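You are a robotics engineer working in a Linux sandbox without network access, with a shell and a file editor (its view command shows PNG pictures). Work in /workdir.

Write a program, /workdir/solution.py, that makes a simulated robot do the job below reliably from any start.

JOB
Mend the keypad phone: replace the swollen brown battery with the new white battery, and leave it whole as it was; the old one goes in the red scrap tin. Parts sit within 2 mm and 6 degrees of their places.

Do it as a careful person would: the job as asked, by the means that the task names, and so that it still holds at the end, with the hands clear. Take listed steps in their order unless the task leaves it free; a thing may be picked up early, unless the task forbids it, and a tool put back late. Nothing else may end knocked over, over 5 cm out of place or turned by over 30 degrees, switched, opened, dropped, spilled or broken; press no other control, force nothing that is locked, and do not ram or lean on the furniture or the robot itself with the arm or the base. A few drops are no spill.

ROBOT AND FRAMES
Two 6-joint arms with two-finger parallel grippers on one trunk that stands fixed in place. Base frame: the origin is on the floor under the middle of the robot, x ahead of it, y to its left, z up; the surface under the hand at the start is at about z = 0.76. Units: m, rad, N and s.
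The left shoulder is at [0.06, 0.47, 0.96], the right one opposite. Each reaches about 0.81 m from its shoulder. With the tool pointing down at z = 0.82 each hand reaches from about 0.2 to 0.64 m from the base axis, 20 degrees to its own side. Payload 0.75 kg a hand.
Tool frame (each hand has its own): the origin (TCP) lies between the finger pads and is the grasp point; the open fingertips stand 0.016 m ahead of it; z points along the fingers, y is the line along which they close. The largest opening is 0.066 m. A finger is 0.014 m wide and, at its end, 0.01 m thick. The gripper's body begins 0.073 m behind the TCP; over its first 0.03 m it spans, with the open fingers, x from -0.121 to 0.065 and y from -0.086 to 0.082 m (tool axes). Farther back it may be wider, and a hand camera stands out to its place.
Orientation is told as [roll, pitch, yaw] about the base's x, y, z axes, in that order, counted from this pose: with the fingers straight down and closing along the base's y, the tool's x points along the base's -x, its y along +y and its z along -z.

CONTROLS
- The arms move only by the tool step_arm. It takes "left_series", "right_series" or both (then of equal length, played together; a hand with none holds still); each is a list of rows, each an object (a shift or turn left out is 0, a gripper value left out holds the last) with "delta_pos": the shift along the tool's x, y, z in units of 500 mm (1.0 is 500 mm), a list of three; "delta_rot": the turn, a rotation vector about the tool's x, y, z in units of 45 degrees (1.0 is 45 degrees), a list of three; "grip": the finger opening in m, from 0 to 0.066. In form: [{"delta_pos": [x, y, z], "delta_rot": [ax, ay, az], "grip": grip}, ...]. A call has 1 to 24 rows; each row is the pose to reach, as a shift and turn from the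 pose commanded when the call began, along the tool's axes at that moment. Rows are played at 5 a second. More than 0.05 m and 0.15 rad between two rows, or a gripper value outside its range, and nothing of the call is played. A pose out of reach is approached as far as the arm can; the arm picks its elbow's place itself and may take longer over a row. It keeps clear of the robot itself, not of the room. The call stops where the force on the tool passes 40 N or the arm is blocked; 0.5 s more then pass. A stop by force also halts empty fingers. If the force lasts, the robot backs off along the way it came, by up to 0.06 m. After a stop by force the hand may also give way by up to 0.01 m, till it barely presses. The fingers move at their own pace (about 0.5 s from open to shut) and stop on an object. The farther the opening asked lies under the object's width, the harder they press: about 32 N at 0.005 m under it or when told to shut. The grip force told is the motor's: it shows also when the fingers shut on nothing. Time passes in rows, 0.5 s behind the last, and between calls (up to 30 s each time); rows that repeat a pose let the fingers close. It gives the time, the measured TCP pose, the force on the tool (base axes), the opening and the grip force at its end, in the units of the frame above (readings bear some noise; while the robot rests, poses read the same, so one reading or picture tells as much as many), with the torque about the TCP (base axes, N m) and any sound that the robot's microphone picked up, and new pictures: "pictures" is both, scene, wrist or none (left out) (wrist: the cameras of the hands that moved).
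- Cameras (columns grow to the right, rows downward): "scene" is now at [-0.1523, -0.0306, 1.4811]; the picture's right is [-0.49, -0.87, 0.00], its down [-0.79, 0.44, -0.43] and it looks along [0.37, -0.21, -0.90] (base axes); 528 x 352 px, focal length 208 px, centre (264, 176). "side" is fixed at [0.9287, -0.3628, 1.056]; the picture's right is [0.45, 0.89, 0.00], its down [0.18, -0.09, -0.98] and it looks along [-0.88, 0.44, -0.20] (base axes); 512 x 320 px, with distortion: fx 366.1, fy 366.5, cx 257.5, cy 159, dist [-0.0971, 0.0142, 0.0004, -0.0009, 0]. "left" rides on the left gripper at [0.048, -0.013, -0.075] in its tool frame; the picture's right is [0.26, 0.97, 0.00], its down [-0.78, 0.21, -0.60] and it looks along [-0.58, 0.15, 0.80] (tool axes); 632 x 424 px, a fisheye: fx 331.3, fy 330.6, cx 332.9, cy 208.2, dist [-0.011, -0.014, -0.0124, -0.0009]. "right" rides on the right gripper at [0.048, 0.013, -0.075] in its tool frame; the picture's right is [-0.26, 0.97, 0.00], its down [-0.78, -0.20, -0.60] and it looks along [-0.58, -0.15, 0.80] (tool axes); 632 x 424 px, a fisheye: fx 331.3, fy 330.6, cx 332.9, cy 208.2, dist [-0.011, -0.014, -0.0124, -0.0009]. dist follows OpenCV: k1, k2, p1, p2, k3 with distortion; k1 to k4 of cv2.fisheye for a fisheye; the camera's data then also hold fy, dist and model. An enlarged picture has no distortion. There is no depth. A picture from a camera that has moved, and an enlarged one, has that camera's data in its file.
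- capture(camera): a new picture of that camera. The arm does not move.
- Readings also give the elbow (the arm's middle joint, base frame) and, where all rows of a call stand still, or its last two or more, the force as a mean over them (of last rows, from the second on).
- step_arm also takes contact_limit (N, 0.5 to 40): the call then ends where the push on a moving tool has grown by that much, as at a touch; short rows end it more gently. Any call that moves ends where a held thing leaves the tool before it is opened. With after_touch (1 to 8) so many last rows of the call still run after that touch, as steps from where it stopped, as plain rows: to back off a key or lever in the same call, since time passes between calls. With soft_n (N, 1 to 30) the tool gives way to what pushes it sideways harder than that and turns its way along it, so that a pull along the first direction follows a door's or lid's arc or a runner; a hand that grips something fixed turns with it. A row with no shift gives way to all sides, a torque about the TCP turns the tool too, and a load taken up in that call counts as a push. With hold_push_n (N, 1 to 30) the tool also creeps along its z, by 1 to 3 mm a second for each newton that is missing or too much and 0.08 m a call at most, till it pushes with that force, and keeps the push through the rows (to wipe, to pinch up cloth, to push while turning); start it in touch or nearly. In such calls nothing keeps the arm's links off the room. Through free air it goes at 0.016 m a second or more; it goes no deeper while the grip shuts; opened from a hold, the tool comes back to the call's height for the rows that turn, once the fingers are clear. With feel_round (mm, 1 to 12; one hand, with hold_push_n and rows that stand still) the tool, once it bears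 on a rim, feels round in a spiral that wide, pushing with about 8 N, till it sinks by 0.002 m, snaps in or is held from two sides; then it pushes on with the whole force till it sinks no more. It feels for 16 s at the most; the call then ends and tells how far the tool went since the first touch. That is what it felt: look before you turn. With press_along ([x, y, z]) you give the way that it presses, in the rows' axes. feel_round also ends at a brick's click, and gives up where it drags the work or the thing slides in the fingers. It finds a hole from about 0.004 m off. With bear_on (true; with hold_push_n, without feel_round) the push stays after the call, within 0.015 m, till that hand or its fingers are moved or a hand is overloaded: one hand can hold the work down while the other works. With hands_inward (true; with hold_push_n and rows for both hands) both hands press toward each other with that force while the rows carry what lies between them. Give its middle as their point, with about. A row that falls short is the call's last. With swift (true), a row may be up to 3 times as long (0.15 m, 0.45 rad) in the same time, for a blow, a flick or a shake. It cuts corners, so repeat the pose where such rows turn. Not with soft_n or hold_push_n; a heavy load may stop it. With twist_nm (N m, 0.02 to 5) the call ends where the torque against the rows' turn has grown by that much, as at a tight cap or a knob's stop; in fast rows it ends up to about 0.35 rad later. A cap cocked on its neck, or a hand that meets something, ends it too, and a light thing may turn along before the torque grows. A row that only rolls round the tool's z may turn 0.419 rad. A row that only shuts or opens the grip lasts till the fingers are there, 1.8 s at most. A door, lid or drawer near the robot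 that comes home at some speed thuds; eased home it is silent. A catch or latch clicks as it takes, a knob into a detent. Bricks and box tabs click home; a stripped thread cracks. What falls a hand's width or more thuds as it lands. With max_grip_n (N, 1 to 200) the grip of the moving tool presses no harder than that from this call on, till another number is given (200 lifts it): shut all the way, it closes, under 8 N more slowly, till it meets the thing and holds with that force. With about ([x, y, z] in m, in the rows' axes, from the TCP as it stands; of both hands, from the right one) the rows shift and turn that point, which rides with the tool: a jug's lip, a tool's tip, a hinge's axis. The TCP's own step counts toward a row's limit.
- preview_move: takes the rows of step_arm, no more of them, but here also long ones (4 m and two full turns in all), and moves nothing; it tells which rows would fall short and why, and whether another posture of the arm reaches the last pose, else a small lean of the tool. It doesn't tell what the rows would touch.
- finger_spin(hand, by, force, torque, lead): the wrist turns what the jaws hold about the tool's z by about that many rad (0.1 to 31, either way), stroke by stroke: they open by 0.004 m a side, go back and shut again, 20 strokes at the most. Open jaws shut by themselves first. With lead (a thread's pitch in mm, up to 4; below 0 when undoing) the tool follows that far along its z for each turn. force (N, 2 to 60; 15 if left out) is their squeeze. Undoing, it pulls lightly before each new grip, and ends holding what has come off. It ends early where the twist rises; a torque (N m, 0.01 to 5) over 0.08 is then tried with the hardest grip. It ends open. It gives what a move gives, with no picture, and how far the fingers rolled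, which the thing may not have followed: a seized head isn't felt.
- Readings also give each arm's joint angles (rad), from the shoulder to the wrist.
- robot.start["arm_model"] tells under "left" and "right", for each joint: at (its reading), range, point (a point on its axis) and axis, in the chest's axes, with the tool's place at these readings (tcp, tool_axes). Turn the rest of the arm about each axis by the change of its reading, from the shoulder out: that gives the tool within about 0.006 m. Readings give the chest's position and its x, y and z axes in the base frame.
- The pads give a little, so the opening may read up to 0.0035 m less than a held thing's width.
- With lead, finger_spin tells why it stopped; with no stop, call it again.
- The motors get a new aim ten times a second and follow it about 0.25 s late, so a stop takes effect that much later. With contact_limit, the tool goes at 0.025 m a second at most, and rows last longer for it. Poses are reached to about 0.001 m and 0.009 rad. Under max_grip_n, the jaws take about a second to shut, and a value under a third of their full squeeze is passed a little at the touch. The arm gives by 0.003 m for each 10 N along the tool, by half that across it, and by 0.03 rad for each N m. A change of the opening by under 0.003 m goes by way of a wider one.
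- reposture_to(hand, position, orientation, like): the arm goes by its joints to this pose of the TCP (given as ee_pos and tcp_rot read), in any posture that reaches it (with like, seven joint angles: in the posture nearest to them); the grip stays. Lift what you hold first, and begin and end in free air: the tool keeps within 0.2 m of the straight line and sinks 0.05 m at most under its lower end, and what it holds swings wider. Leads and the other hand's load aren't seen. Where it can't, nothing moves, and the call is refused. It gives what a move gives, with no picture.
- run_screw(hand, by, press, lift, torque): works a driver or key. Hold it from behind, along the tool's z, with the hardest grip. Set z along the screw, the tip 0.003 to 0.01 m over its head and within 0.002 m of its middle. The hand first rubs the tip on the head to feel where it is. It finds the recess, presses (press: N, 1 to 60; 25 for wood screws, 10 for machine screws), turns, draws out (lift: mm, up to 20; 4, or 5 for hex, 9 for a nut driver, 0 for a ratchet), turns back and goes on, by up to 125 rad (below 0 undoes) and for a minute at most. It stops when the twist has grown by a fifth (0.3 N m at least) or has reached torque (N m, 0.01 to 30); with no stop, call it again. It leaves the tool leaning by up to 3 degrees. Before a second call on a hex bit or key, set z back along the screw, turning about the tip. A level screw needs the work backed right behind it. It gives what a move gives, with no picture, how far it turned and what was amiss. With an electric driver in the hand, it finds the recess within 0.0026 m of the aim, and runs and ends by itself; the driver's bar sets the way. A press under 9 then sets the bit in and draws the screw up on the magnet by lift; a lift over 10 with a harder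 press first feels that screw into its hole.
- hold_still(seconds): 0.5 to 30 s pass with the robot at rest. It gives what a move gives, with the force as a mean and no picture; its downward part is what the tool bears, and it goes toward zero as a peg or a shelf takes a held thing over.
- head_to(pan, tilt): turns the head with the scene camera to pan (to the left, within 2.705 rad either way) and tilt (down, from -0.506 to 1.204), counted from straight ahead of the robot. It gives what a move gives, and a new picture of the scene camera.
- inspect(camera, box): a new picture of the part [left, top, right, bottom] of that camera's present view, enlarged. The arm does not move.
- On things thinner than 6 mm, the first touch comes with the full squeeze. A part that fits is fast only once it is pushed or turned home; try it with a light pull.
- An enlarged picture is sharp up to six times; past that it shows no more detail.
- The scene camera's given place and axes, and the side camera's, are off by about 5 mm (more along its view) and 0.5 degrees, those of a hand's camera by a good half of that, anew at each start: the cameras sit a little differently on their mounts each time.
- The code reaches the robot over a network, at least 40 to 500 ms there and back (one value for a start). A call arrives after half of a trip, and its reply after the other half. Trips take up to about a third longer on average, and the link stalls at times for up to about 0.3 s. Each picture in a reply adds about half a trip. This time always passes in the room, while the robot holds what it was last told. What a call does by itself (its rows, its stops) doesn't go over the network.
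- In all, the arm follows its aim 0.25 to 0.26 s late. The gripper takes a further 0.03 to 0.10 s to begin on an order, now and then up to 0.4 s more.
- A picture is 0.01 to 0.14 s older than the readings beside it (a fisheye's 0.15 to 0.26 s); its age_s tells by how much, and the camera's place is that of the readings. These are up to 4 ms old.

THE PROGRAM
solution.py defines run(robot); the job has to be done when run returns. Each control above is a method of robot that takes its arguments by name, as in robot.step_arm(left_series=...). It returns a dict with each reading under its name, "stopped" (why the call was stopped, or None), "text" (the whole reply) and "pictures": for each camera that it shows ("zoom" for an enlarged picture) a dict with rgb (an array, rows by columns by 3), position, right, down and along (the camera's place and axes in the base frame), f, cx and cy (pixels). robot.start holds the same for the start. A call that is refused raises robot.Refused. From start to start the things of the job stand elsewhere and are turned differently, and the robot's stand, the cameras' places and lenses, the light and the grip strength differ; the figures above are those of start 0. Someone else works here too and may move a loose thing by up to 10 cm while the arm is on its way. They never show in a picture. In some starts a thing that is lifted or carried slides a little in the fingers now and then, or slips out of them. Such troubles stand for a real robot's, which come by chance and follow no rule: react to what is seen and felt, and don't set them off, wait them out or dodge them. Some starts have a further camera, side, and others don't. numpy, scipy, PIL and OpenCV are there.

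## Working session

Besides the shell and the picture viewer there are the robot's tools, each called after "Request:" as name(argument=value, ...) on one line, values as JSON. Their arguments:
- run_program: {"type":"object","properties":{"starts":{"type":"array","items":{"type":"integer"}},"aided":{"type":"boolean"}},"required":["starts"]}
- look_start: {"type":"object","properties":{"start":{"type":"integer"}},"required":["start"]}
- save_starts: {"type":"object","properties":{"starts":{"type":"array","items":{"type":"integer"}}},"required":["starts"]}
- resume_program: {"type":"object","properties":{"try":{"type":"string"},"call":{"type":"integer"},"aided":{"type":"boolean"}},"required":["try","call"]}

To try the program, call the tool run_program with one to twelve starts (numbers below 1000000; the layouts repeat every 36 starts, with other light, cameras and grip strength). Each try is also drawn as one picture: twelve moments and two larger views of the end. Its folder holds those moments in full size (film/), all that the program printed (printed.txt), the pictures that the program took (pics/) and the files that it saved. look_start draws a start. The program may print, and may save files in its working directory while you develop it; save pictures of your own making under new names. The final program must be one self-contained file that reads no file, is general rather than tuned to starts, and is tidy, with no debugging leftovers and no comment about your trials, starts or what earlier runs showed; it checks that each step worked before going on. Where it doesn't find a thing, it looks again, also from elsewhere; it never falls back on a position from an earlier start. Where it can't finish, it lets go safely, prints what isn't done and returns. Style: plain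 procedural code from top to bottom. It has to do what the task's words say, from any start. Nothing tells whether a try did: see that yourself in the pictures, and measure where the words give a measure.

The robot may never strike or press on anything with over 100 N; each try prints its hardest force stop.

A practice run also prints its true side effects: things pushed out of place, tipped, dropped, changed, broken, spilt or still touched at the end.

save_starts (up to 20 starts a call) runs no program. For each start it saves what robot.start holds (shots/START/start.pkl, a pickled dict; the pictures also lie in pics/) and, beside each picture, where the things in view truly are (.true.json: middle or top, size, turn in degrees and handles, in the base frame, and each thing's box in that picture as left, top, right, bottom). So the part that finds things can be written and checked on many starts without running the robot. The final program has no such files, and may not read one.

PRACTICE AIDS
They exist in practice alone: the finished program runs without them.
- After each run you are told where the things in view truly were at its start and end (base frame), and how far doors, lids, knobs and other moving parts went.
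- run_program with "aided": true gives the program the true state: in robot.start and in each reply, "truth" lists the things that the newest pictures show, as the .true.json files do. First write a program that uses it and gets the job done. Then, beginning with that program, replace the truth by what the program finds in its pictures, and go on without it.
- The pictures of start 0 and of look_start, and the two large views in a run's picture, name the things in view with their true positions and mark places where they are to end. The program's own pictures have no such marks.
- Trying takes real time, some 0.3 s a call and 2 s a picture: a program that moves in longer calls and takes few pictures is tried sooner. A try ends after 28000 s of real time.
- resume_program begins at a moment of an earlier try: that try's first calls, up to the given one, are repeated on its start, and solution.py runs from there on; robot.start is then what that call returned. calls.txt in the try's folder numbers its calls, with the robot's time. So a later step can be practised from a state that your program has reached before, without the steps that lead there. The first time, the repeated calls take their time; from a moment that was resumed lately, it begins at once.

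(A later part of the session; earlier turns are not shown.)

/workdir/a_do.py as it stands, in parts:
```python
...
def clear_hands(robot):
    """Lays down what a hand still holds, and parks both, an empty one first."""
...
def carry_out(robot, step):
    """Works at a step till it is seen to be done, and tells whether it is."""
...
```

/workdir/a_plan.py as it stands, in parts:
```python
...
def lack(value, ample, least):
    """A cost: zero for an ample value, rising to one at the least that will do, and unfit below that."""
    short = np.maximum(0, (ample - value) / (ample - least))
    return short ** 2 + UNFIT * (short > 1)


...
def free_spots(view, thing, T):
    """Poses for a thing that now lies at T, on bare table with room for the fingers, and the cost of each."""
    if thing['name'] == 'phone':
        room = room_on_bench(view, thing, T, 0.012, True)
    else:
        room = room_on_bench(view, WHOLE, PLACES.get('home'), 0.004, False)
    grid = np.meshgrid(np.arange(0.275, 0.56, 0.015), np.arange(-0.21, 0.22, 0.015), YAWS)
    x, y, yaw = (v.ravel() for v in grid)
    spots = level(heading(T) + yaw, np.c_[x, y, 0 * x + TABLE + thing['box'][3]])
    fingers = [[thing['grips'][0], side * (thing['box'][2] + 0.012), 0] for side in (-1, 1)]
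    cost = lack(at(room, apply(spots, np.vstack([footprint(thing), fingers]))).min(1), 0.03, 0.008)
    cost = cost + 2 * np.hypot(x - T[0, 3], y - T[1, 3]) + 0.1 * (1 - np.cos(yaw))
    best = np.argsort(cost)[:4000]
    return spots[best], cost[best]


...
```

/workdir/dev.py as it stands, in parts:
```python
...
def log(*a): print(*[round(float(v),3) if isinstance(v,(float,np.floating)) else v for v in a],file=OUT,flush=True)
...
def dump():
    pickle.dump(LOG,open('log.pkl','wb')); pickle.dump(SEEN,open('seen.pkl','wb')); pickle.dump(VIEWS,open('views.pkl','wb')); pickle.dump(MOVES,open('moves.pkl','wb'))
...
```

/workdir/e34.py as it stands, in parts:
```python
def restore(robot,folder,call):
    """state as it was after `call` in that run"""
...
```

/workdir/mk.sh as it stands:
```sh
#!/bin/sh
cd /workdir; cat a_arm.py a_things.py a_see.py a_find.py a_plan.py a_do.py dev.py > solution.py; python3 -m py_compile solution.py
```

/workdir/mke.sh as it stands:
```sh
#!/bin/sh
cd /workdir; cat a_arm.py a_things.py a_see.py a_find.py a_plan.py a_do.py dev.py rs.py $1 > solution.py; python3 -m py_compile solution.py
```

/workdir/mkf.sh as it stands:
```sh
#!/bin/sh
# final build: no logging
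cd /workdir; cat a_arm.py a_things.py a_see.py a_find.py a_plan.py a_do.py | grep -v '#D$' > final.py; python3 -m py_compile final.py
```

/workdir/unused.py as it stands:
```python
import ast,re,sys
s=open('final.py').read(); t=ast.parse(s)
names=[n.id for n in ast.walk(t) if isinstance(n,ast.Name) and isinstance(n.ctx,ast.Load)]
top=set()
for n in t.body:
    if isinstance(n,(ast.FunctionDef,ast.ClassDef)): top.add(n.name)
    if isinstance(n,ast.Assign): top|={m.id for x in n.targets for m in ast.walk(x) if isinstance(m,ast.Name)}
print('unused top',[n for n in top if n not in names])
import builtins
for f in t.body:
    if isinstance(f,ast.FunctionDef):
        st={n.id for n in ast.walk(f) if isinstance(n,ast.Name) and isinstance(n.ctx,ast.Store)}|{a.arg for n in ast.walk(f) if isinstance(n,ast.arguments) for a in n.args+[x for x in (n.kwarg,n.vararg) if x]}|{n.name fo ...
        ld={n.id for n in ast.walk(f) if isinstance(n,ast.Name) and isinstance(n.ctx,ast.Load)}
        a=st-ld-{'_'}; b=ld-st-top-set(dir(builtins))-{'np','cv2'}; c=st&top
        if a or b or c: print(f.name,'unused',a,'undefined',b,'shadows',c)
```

```bash
cd /workdir && cat rs.py; sed -n 45,70p dev.py; sed -n 140,152p runs/069_start350/calls.txt | cut -c1-100; grep -n "^open_phone\|^fit_new\|^close_phone" runs/069_start357/out.txt | head
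```

```text
def restore(robot,folder,call):
    """state as it was after `call` in that run"""
    old=pickle.load(open('/workdir/runs/%s/log.pkl'%folder,'rb'))
    rec=Rec(robot); rec.start=old[0][2]; set_up(rec)
    things={t['name']:t for t in (NEW,OLD,COVER,WHOLE)}
    for h,v in old[call+1][3].items(): HANDS[h].update(v,load=things.get(v['load']))
    note(robot.start)
    S=[s for s in pickle.load(open('/workdir/runs/%s/seen.pkl'%folder,'rb'))]
    for c,P in pickle.load(open('/workdir/runs/%s/views.pkl'%folder,'rb')):
        if c<=call+8: PLACES.update(P)
    return rec,old,S
def tru(robot,*names): return ' '.join('%s %s y%.0f t%.0f'%(n[:6],np.array(t['centre'])*1000,t['yaw'],t['tilt']) for n in names for k,t in robot.truth.items() if n in k and 'centre' in t)
def dump():
    pickle.dump(LOG,open('log.pkl','wb')); pickle.dump(SEEN,open('seen.pkl','wb')); pickle.dump(VIEWS,open('views.pkl','wb')); pickle.dump(MOVES,open('moves.pkl','wb'))
def hd(hold):
    R=hold[:3,:3]@DOWN; f=R[1,1]<0; x=apply(hold,TIP[None])[0,0]; return '%s%+.2f'%('E' if abs(R[1,1])<0.5 else 'F' if f else 'n',np.arcsin(-R[2,0]))+('' if abs(x)<1e-4 else '@%.0f'%(1000*x))
if 'run' in globals():
    job=run
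    def run(robot):
        try: job(Rec(robot))
        finally: dump()
140 354.6 s head_to
141 355.1 s inspect
142 372.9 s step_arm
143 373.2 s inspect
144 376.8 s step_arm
145 377.1 s inspect
146 380.3 s step_arm
147 384.4 s step_arm
148 385.4 s reposture_to
149 386.7 s head_to
150 387.2 s inspect
151 400.3 s head_to
152 400.8 s inspect
1:open_phone call 0
25:open_phone call 23
57:open_phone call 61
113:fit_new_battery call 91
143:fit_new_battery call 109
192:fit_new_battery call 126
242:fit_new_battery call 143
291:fit_new_battery call 160
341:fit_new_battery call 177
390:fit_new_battery call 194
```

```bash
cd /workdir && python3 - <<'EOF'
s=open('a_plan.py').read()
s=s.replace("    cost = cost + 2 * np.hypot(x - T[0, 3], y - T[1, 3]) + 0.1 * (1 - np.cos(yaw))\n","    cost += lack(-x, -0.44, -0.58) + 2 * np.hypot(x - T[0, 3], y - T[1, 3]) + 0.1 * (1 - np.cos(yaw))\n")
s=s.replace('"""Poses for a thing that now lies at T, on bare table with room for the fingers, and the cost of each."""','"""Poses for a thing that now lies at T, on bare table within reach and with room for the fingers, with costs."""')
open('a_plan.py','w').write(s)
EOF
cat > e40.py <<'EOF'
def run(robot):
    rec,old,S=restore(robot,'069_start350',148)
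    try:
        for step in (close_phone,scrap_loose_battery): log('RESULT',carry_out(rec,step))
        clear_hands(rec)
    finally: dump()
EOF
./mke.sh e40.py; awk 'length>120' a_*.py | grep -v '#D'
```

```text
(no output)
```

Request:
resume_program(try="069_start350", call=148, aided=true)

```text
start 350: the program ran to its end; ended at 639 s after 110 calls; force stops 0; side effects: none; picture: runs/071_start350/film.png
truly, at the start (base frame, m): black keypad phone middle [0.49, -0.049, 0.768], turned -83.0 degrees; new white battery middle [0.302, 0.05, 0.771], turned -95.0 degrees; teal battery cover middle [0.471, -0.051, 0.772], turned -83.0 degrees; tin top [0.312, -0.099, 0.764], turned 27.0 degrees; battery rest middle [0.334, 0.063, 0.766], turned -73.0 degrees; red scrap tin middle [0.312, -0.099, 0.774], turned 27.0 degrees; charging board middle [0.6, 0.04, 0.763], turned -86.0 degrees; soldering iron power button middle [0.675, -0.165, 0.796], slid to -0.0 (shut 0.0, open 0.002); power bank button middle [0.664, -0.095, 0.779], slid to -0.0 (shut 0.0, open 0.002); red opened phone middle [0.585, 0.37, 0.764], turned -90.0 degrees; cordless soldering iron middle [0.743, -0.165, 0.786], turned 0.0 degrees
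truly, at the end (base frame, m): black keypad phone middle [0.487, -0.045, 0.768], turned -81.0 degrees; new white battery middle [0.467, -0.049, 0.77], turned -81.0 degrees; teal battery cover middle [0.469, -0.048, 0.772], turned -81.0 degrees; swollen brown battery middle [0.315, -0.097, 0.767], turned -62.0 degrees; tin top [0.313, -0.097, 0.764], turned 27.0 degrees; red scrap tin middle [0.313, -0.097, 0.774], turned 27.0 degrees; red opened phone middle [0.585, 0.37, 0.764], turned -90.0 degrees; battery rest middle [0.334, 0.063, 0.766], turned -73.0 degrees
truly, parts that move: soldering iron power button slides from 0 (shut) to 2 (open) mm: -0 at the start, -0 to -0 on the way, -0 at the end; power bank button slides from 0 (shut) to 2 (open) mm: -0 at the start, -0 to -0 on the way, -0 at the end; charger lid turns from 0 (shut) to 105 (open) degrees: -0 at the start, -0 to -0 on the way, -0 at the end; hot plate dial turns from -50 (shut) to 50 (open) degrees: -50 at the start, -50 to -50 on the way, -50 at the end; charger power button slides from 0 (shut) to 2 (open) mm: -0 at the start, -0 to -0 on the way, -0 at the end
Setback: the cover is out of reach
```

```bash
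cd /workdir && cut -c1-170 runs/071_start350/out.txt | grep -v "close \|spy\|eye \|seen \|scrap tin\|brown\|white" | head -50; ./mk.sh
```

```text
close_phone call 0
      truth black keypad phone [0.453, -0.017, 0.768] 74.0 0
      truth teal battery cover [0.581, -0.123, 0.764] 99.0 0
   plan cover stop 50.0
SETBACK the cover is out of reach
close_phone call 2
      truth black keypad phone [0.453, -0.017, 0.768] 74.0 0
      truth teal battery cover [0.581, -0.123, 0.764] 99.0 0
   plan drag right [-24.94   4.96  66.46] [ 587.84 -127.68  768.5    -0.55    1.21   96.22] [ 537.84 -127.68  768.5     0.      0.     96.23]
close_phone call 15
      truth black keypad phone [0.453, -0.017, 0.768] 74.0 0
      truth teal battery cover [0.532, -0.131, 0.764] 96.0 0
   plan cover stop 2.113 right F+0.30 [ 455.   -150.     96.23] direct 1.47 right F+0.30
   seated [ 0.37  0.04  1.12 -0.94 -0.71 -0.06]
close_phone call 47
      truth black keypad phone [0.454, -0.017, 0.768] 74.0 0
      truth teal battery cover [0.449, -0.035, 0.773] 74.0 0
   sits [-0.75  0.13  1.7   0.08 -0.08 -0.06] 0.991 0.973
   call 63 step_arm heard: snap
   press 10 [  4.33  -0.37   0.67  -0.02 -16.89  -0.27] [1.7, 1.0, 13.1]
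   sits [-0.7   0.01  0.78  0.22 -0.17 -0.06] 0.972 0.991
   plan phone stop 1.483 right n-0.45@48 [440. -30.  75.] direct 1.16 right n-0.45@48
   lag 0.008 5.34 [1.3, -0.3, 2.5]
   lag 0.014 10.541 [-5.6, -5.5, 6.8]
close_phone call 86
      truth black keypad phone [0.487, -0.045, 0.768] 9.0 0
      truth teal battery cover [0.469, -0.048, 0.772] 9.0 0
   sits [-0.05 -0.06  0.11 -0.02 -0.12 -0.08] 0.991 1.0
   press 10 [  6.77  -0.23   0.94  -0.07 -17.25   0.21] [6.8, 9.1, 17.7]
   sits [-0.22 -0.02  0.48 -0.08  0.1  -0.1 ] 0.981 1.0
RESULT True
scrap_loose_battery call 105
      truth black keypad phone [0.487, -0.045, 0.768] 9.0 0
      truth teal battery cover [0.469, -0.048, 0.772] 9.0 0
RESULT True
```

Request:
run_program(starts=[357,333,337,329,350,363,374,385], aided=true)

```text
start 357: the program ran to its end; ended at 553 s after 256 calls; force stops 0; side effects: none; picture: runs/072_start357/film.png
truly, at the start (base frame, m): black keypad phone middle [0.463, -0.058, 0.768], turned -140.0 degrees; new white battery middle [0.492, 0.078, 0.763], turned 145.0 degrees; teal battery cover middle [0.451, -0.044, 0.772], turned -140.0 degrees; tin top [0.407, -0.167, 0.764], turned -115.0 degrees; battery rest middle [0.569, 0.027, 0.766], turned -110.0 degrees; red scrap tin middle [0.407, -0.167, 0.774], turned -115.0 degrees; soldering iron power button middle [0.573, -0.382, 0.796], slid to -0.0 (shut 0.0, open 0.002)
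truly, at the end (base frame, m): black keypad phone middle [0.463, -0.056, 0.768], turned -137.0 degrees; new white battery middle [0.45, -0.042, 0.77], turned -138.0 degrees; teal battery cover middle [0.451, -0.043, 0.772], turned -138.0 degrees; swollen brown battery middle [0.412, -0.162, 0.767], turned 177.0 degrees; tin top [0.409, -0.167, 0.764], turned -116.0 degrees; red scrap tin middle [0.409, -0.167, 0.774], turned -116.0 degrees; soldering iron power button middle [0.573, -0.382, 0.796], slid to -0.0 (shut 0.0, open 0.002); cordless soldering iron middle [0.621, -0.429, 0.786], turned -45.0 degrees; power bank button middle [0.615, -0.324, 0.779], slid to -0.0 (shut 0.0, open 0.002); soldering iron rest middle [0.607, -0.416, 0.774], turned -45.0 degrees; wireless power bank middle [0.69, -0.364, 0.769], turned -135.0 degrees
truly, parts that move: soldering iron power button slides from 0 (shut) to 2 (open) mm: -0 at the start, -0 to -0 on the way, -0 at the end; power bank button slides from 0 (shut) to 2 (open) mm: -0 at the start, -0 to -0 on the way, -0 at the end; charger lid turns from 0 (shut) to 105 (open) degrees: -0 at the start, -0 to -0 on the way, -0 at the end; hot plate dial turns from -50 (shut) to 50 (open) degrees: -50 at the start, -50 to -50 on the way, -50 at the end
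The phone is mended.

start 333: the program ran to its end; ended at 400 s after 194 calls; force stops 0; side effects: none; picture: runs/072_start333/film.png
truly, at the start (base frame, m): black keypad phone middle [0.393, -0.058, 0.768], turned -101.0 degrees; new white battery middle [0.433, 0.087, 0.766], turned -147.0 degrees; teal battery cover middle [0.375, -0.055, 0.772], turned -101.0 degrees; tin top [0.327, -0.176, 0.764], turned -77.0 degrees; battery rest middle [0.395, 0.058, 0.766], turned -62.0 degrees; red scrap tin middle [0.327, -0.176, 0.774], turned -77.0 degrees; charging board middle [0.55, -0.01, 0.763], turned -86.0 degrees; red opened phone middle [0.535, 0.32, 0.764], turned -90.0 degrees; charger power button middle [0.677, -0.032, 0.785], slid to -0.0 (shut 0.0, open 0.002); hot plate dial middle [0.685, 0.172, 0.788], turned to -50.0 degrees (shut -50.0, open 50.0); power bank button middle [0.614, -0.145, 0.779], slid to -0.0 (shut 0.0, open 0.002); battery charger middle [0.725, 0.0, 0.774], turned -90.0 degrees; charger lid middle [0.737, 0.001, 0.793], turned to -0.0 degrees (shut 0.0, open 105.0); hot plate power button middle [0.693, 0.298, 0.791], slid to -0.0 (shut 0.0, open 0.002)
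truly, at the end (base frame, m): black keypad phone middle [0.393, -0.058, 0.768], turned -101.0 degrees; new white battery middle [0.373, -0.054, 0.77], turned -101.0 degrees; teal battery cover middle [0.375, -0.054, 0.772], turned -101.0 degrees; swollen brown battery middle [0.327, -0.173, 0.767], turned 171.0 degrees; tin top [0.327, -0.176, 0.764], turned -77.0 degrees; red scrap tin middle [0.327, -0.176, 0.774], turned -77.0 degrees; red opened phone middle [0.535, 0.32, 0.764], turned -90.0 degrees; battery rest middle [0.399, 0.055, 0.766], turned -60.0 degrees; power bank button middle [0.614, -0.145, 0.779], slid to -0.0 (shut 0.0, open 0.002); cordless soldering iron middle [0.692, -0.215, 0.786], turned 0.0 degrees; hot plate power button middle [0.693, 0.298, 0.791], slid to -0.0 (shut 0.0, open 0.002); gold back cover middle [0.68, 0.405, 0.763], turned -4.0 degrees
truly, parts that move: charger power button slides from 0 (shut) to 2 (open) mm: -0 at the start, -0 to -0 on the way, -0 at the end; hot plate dial turns from -50 (shut) to 50 (open) degrees: -50 at the start, -50 to -50 on the way, -50 at the end; power bank button slides from 0 (shut) to 2 (open) mm: -0 at the start, -0 to -0 on the way, -0 at the end; charger lid turns from 0 (shut) to 105 (open) degrees: -0 at the start, -0 to -0 on the way, -0 at the end; hot plate power button slides from 0 (shut) to 2 (open) mm: -0 at the start, -0 to -0 on the way, -0 at the end; soldering iron power button slides from 0 (shut) to 2 (open) mm: -0 at the start, -0 to -0 on the way, -0 at the end
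Setback: the fingers do not get down to the new battery
The phone is mended.

start 337: the program ran to its end; ended at 538 s after 219 calls; force stops 0; side effects: none; picture: runs/072_start337/film.png
truly, at the start (base frame, m): black keypad phone middle [0.504, 0.058, 0.768], turned -91.0 degrees; new white battery middle [0.353, 0.076, 0.763], turned -113.0 degrees; teal battery cover middle [0.485, 0.059, 0.772], turned -91.0 degrees; tin top [0.439, -0.074, 0.764], turned 166.0 degrees; red scrap tin middle [0.439, -0.074, 0.774], turned 166.0 degrees; battery rest middle [0.456, 0.161, 0.766], turned -110.0 degrees; charging board middle [0.65, 0.09, 0.763], turned -86.0 degrees
truly, at the end (base frame, m): black keypad phone middle [0.511, 0.055, 0.768], turned -91.0 degrees; new white battery middle [0.491, 0.056, 0.77], turned -90.0 degrees; teal battery cover middle [0.493, 0.055, 0.772], turned -90.0 degrees; swollen brown battery middle [0.447, -0.062, 0.767], turned 55.0 degrees; tin top [0.439, -0.074, 0.764], turned 166.0 degrees; battery rest middle [0.464, 0.161, 0.766], turned -109.0 degrees; red scrap tin middle [0.439, -0.074, 0.774], turned 166.0 degrees; red opened phone middle [0.635, 0.42, 0.764], turned -90.0 degrees
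truly, parts that move: power bank button slides from 0 (shut) to 2 (open) mm: -0 at the start, -0 to -0 on the way, -0 at the end; charger lid turns from 0 (shut) to 105 (open) degrees: -0 at the start, -0 to -0 on the way, -0 at the end; hot plate dial turns from -50 (shut) to 50 (open) degrees: -50 at the start, -50 to -50 on the way, -50 at the end; charger power button slides from 0 (shut) to 2 (open) mm: -0 at the start, -0 to -0 on the way, -0 at the end; hot plate power button slides from 0 (shut) to 2 (open) mm: -0 at the start, -0 to -0 on the way, -0 at the end
The phone is mended.

start 329: the program ran to its end; ended at 518 s after 225 calls; force stops 0; side effects: none; picture: runs/072_start329/film.png
truly, at the start (base frame, m): black keypad phone middle [0.424, -0.063, 0.768], turned -96.0 degrees; new white battery middle [0.473, 0.147, 0.763], turned -133.0 degrees; teal battery cover middle [0.406, -0.061, 0.772], turned -96.0 degrees; tin top [0.477, -0.191, 0.764], turned -106.0 degrees; red scrap tin middle [0.477, -0.191, 0.774], turned -106.0 degrees; battery rest middle [0.551, -0.015, 0.766], turned -96.0 degrees; soldering iron power button middle [0.725, -0.215, 0.796], slid to -0.0 (shut 0.0, open 0.002); power bank button middle [0.714, -0.145, 0.779], slid to -0.0 (shut 0.0, open 0.002); cordless soldering iron middle [0.792, -0.215, 0.786], turned 0.0 degrees; charging board middle [0.65, -0.01, 0.763], turned -86.0 degrees
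truly, at the end (base frame, m): black keypad phone middle [0.425, -0.061, 0.768], turned -95.0 degrees; new white battery middle [0.405, -0.06, 0.77], turned -95.0 degrees; teal battery cover middle [0.406, -0.06, 0.772], turned -95.0 degrees; swollen brown battery middle [0.478, -0.189, 0.767], turned 164.0 degrees; tin top [0.478, -0.191, 0.764], turned -106.0 degrees; red scrap tin middle [0.478, -0.191, 0.774], turned -106.0 degrees; red opened phone middle [0.635, 0.32, 0.764], turned -90.0 degrees
truly, parts that move: soldering iron power button slides from 0 (shut) to 2 (open) mm: -0 at the start, -0 to -0 on the way, -0 at the end; power bank button slides from 0 (shut) to 2 (open) mm: -0 at the start, -0 to -0 on the way, -0 at the end; charger lid turns from 0 (shut) to 105 (open) degrees: -0 at the start, -0 to -0 on the way, -0 at the end; hot plate dial turns from -50 (shut) to 50 (open) degrees: -50 at the start, -50 to -50 on the way, -50 at the end; hot plate power button slides from 0 (shut) to 2 (open) mm: -0 at the start, -0 to -0 on the way, -0 at the end
The phone is mended.

start 350: the program ran to its end; ended at 522 s after 218 calls; force stops 0; side effects: none; picture: runs/072_start350/film.png
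truly, at the start (base frame, m): black keypad phone middle [0.49, -0.049, 0.768], turned -83.0 degrees; new white battery middle [0.302, 0.05, 0.771], turned -95.0 degrees; teal battery cover middle [0.471, -0.051, 0.772], turned -83.0 degrees; tin top [0.312, -0.099, 0.764], turned 27.0 degrees; battery rest middle [0.334, 0.063, 0.766], turned -73.0 degrees; red scrap tin middle [0.312, -0.099, 0.774], turned 27.0 degrees; charging board middle [0.6, 0.04, 0.763], turned -86.0 degrees; soldering iron power button middle [0.675, -0.165, 0.796], slid to -0.0 (shut 0.0, open 0.002); power bank button middle [0.664, -0.095, 0.779], slid to -0.0 (shut 0.0, open 0.002); red opened phone middle [0.585, 0.37, 0.764], turned -90.0 degrees; cordless soldering iron middle [0.743, -0.165, 0.786], turned 0.0 degrees
truly, at the end (base frame, m): black keypad phone middle [0.485, -0.043, 0.768], turned -80.0 degrees; new white battery middle [0.466, -0.047, 0.77], turned -80.0 degrees; teal battery cover middle [0.467, -0.046, 0.772], turned -80.0 degrees; swollen brown battery middle [0.313, -0.099, 0.767], turned -63.0 degrees; tin top [0.312, -0.099, 0.764], turned 27.0 degrees; red scrap tin middle [0.312, -0.099, 0.774], turned 27.0 degrees; red opened phone middle [0.585, 0.37, 0.764], turned -90.0 degrees; battery rest middle [0.334, 0.062, 0.766], turned -73.0 degrees
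truly, parts that move: soldering iron power button slides from 0 (shut) to 2 (open) mm: -0 at the start, -0 to -0 on the way, -0 at the end; power bank button slides from 0 (shut) to 2 (open) mm: -0 at the start, -0 to -0 on the way, -0 at the end; charger lid turns from 0 (shut) to 105 (open) degrees: -0 at the start, -0 to -0 on the way, -0 at the end; hot plate dial turns from -50 (shut) to 50 (open) degrees: -50 at the start, -50 to -50 on the way, -50 at the end; charger power button slides from 0 (shut) to 2 (open) mm: -0 at the start, -0 to -0 on the way, -0 at the end
The phone is mended.

start 363: the program ran to its end; ended at 700 s after 289 calls; force stops 0; side effects: none; picture: runs/072_start363/film.png
truly, at the start (base frame, m): black keypad phone middle [0.476, -0.069, 0.768], turned -125.0 degrees; new white battery middle [0.531, 0.109, 0.765], turned -51.0 degrees; teal battery cover middle [0.461, -0.058, 0.772], turned -125.0 degrees; tin top [0.384, -0.135, 0.764], turned 56.0 degrees; red scrap tin middle [0.384, -0.135, 0.774], turned 56.0 degrees; battery rest middle [0.557, 0.046, 0.766], turned -111.0 degrees; power bank button middle [0.615, -0.324, 0.779], slid to -0.0 (shut 0.0, open 0.002); cordless soldering iron middle [0.621, -0.429, 0.786], turned -45.0 degrees; charging board middle [0.665, -0.184, 0.763], turned -131.0 degrees; soldering iron rest middle [0.607, -0.416, 0.774], turned -45.0 degrees; wireless power bank middle [0.69, -0.364, 0.769], turned -135.0 degrees; charger power button middle [0.739, -0.289, 0.785], slid to -0.0 (shut 0.0, open 0.002)
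truly, at the end (base frame, m): black keypad phone middle [0.479, -0.061, 0.768], turned -127.0 degrees; new white battery middle [0.462, -0.049, 0.77], turned -127.0 degrees; teal battery cover middle [0.464, -0.05, 0.772], turned -127.0 degrees; swollen brown battery middle [0.386, -0.136, 0.767], turned -57.0 degrees; tin top [0.387, -0.14, 0.764], turned 56.0 degrees; red scrap tin middle [0.387, -0.14, 0.774], turned 56.0 degrees; cordless soldering iron middle [0.621, -0.429, 0.786], turned -45.0 degrees; power bank button middle [0.615, -0.324, 0.779], slid to -0.0 (shut 0.0, open 0.002); soldering iron rest middle [0.607, -0.416, 0.774], turned -45.0 degrees; wireless power bank middle [0.69, -0.364, 0.769], turned -135.0 degrees
truly, parts that move: power bank button slides from 0 (shut) to 2 (open) mm: -0 at the start, -0 to -0 on the way, -0 at the end; charger power button slides from 0 (shut) to 2 (open) mm: -0 at the start, -0 to -0 on the way, -0 at the end; soldering iron power button slides from 0 (shut) to 2 (open) mm: -0 at the start, -0 to -0 on the way, -0 at the end; charger lid turns from 0 (shut) to 105 (open) degrees: -0 at the start, -0 to -0 on the way, -0 at the end; hot plate dial turns from -50 (shut) to 50 (open) degrees: -50 at the start, -50 to -50 on the way, -50 at the end
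The phone is mended.

start 374: the program ran to its end; ended at 588 s after 273 calls; force stops 0; side effects: none; picture: runs/072_start374/film.png
truly, at the start (base frame, m): black keypad phone middle [0.5, -0.062, 0.768], turned -130.0 degrees; new white battery middle [0.539, 0.12, 0.765], turned 15.0 degrees; teal battery cover middle [0.486, -0.05, 0.772], turned -130.0 degrees; tin top [0.463, -0.217, 0.764], turned -129.0 degrees; battery rest middle [0.558, 0.051, 0.766], turned -134.0 degrees; red scrap tin middle [0.463, -0.217, 0.774], turned -129.0 degrees; soldering iron power button middle [0.573, -0.382, 0.796], slid to -0.0 (shut 0.0, open 0.002); power bank button middle [0.615, -0.324, 0.779], slid to -0.0 (shut 0.0, open 0.002)
truly, at the end (base frame, m): black keypad phone middle [0.507, -0.062, 0.768], turned -126.0 degrees; new white battery middle [0.491, -0.051, 0.77], turned -127.0 degrees; teal battery cover middle [0.492, -0.051, 0.772], turned -126.0 degrees; swollen brown battery middle [0.465, -0.214, 0.767], turned 165.0 degrees; tin top [0.463, -0.217, 0.764], turned -129.0 degrees; red scrap tin middle [0.463, -0.217, 0.774], turned -129.0 degrees; soldering iron power button middle [0.573, -0.382, 0.796], slid to -0.0 (shut 0.0, open 0.002); cordless soldering iron middle [0.621, -0.429, 0.786], turned -45.0 degrees; power bank button middle [0.615, -0.324, 0.779], slid to -0.0 (shut 0.0, open 0.002); soldering iron rest middle [0.607, -0.416, 0.774], turned -45.0 degrees; wireless power bank middle [0.69, -0.364, 0.769], turned -135.0 degrees
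truly, parts that move: soldering iron power button slides from 0 (shut) to 2 (open) mm: -0 at the start, -0 to -0 on the way, -0 at the end; power bank button slides from 0 (shut) to 2 (open) mm: -0 at the start, -0 to -0 on the way, -0 at the end; charger lid turns from 0 (shut) to 105 (open) degrees: -0 at the start, -0 to -0 on the way, -0 at the end; hot plate dial turns from -50 (shut) to 50 (open) degrees: -50 at the start, -50 to -50 on the way, -50 at the end; charger power button slides from 0 (shut) to 2 (open) mm: -0 at the start, -0 to -0 on the way, -0 at the end
The phone is mended.

start 385: the program ran to its end; ended at 480 s after 221 calls; force stops 0; side effects: none; picture: runs/072_start385/film.png
truly, at the start (base frame, m): black keypad phone middle [0.448, 0.003, 0.768], turned -133.0 degrees; new white battery middle [0.529, 0.103, 0.763], turned -133.0 degrees; teal battery cover middle [0.435, 0.015, 0.772], turned -133.0 degrees; tin top [0.438, -0.165, 0.764], turned 129.0 degrees; red scrap tin middle [0.438, -0.165, 0.774], turned 129.0 degrees; battery rest middle [0.54, -0.084, 0.766], turned -131.0 degrees; soldering iron power button middle [0.573, -0.382, 0.796], slid to -0.0 (shut 0.0, open 0.002); power bank button middle [0.614, -0.325, 0.779], slid to -0.0 (shut 0.0, open 0.002); charging board middle [0.665, -0.184, 0.763], turned -131.0 degrees; cordless soldering iron middle [0.62, -0.43, 0.786], turned -45.0 degrees
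truly, at the end (base frame, m): black keypad phone middle [0.45, 0.006, 0.768], turned -132.0 degrees; new white battery middle [0.435, 0.02, 0.77], turned -132.0 degrees; teal battery cover middle [0.436, 0.019, 0.772], turned -132.0 degrees; swollen brown battery middle [0.44, -0.16, 0.767], turned -141.0 degrees; tin top [0.438, -0.165, 0.764], turned 129.0 degrees; red scrap tin middle [0.438, -0.165, 0.774], turned 129.0 degrees; soldering iron power button middle [0.573, -0.382, 0.796], slid to -0.0 (shut 0.0, open 0.002); cordless soldering iron middle [0.62, -0.43, 0.786], turned -45.0 degrees; power bank button middle [0.614, -0.325, 0.779], slid to -0.0 (shut 0.0, open 0.002); soldering iron rest middle [0.607, -0.416, 0.774], turned -45.0 degrees; battery rest middle [0.54, -0.084, 0.766], turned -131.0 degrees; wireless power bank middle [0.689, -0.364, 0.769], turned -135.0 degrees
truly, parts that move: soldering iron power button slides from 0 (shut) to 2 (open) mm: -0 at the start, -0 to -0 on the way, -0 at the end; power bank button slides from 0 (shut) to 2 (open) mm: -0 at the start, -0 to -0 on the way, -0 at the end; hot plate dial turns from -50 (shut) to 50 (open) degrees: -50 at the start, -50 to -50 on the way, -50 at the end; charger lid turns from 0 (shut) to 105 (open) degrees: -0 at the start, -0 to -0 on the way, -0 at the end; charger power button slides from 0 (shut) to 2 (open) mm: -0 at the start, -0 to -0 on the way, -0 at the end
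The phone is mended.
```

```bash
cd /workdir && ./mkf.sh && cp final.py solution.py && mkdir -p old/v12 && cp a_*.py final.py old/v12/ && python3 unused.py; awk 'length>120' final.py; wc -l final.py; grep -n "log(\|#D\|open(\|pickle\|truth\|SEEN\|VIEWS\|MOVES" final.py
```

```text
unused top ['run']
find_camera unused {'eye'} undefined set() shadows set()
sight unused {None} undefined set() shadows set()
1497 final.py
482:    C[..., 0] = np.log(C[..., 0])
```

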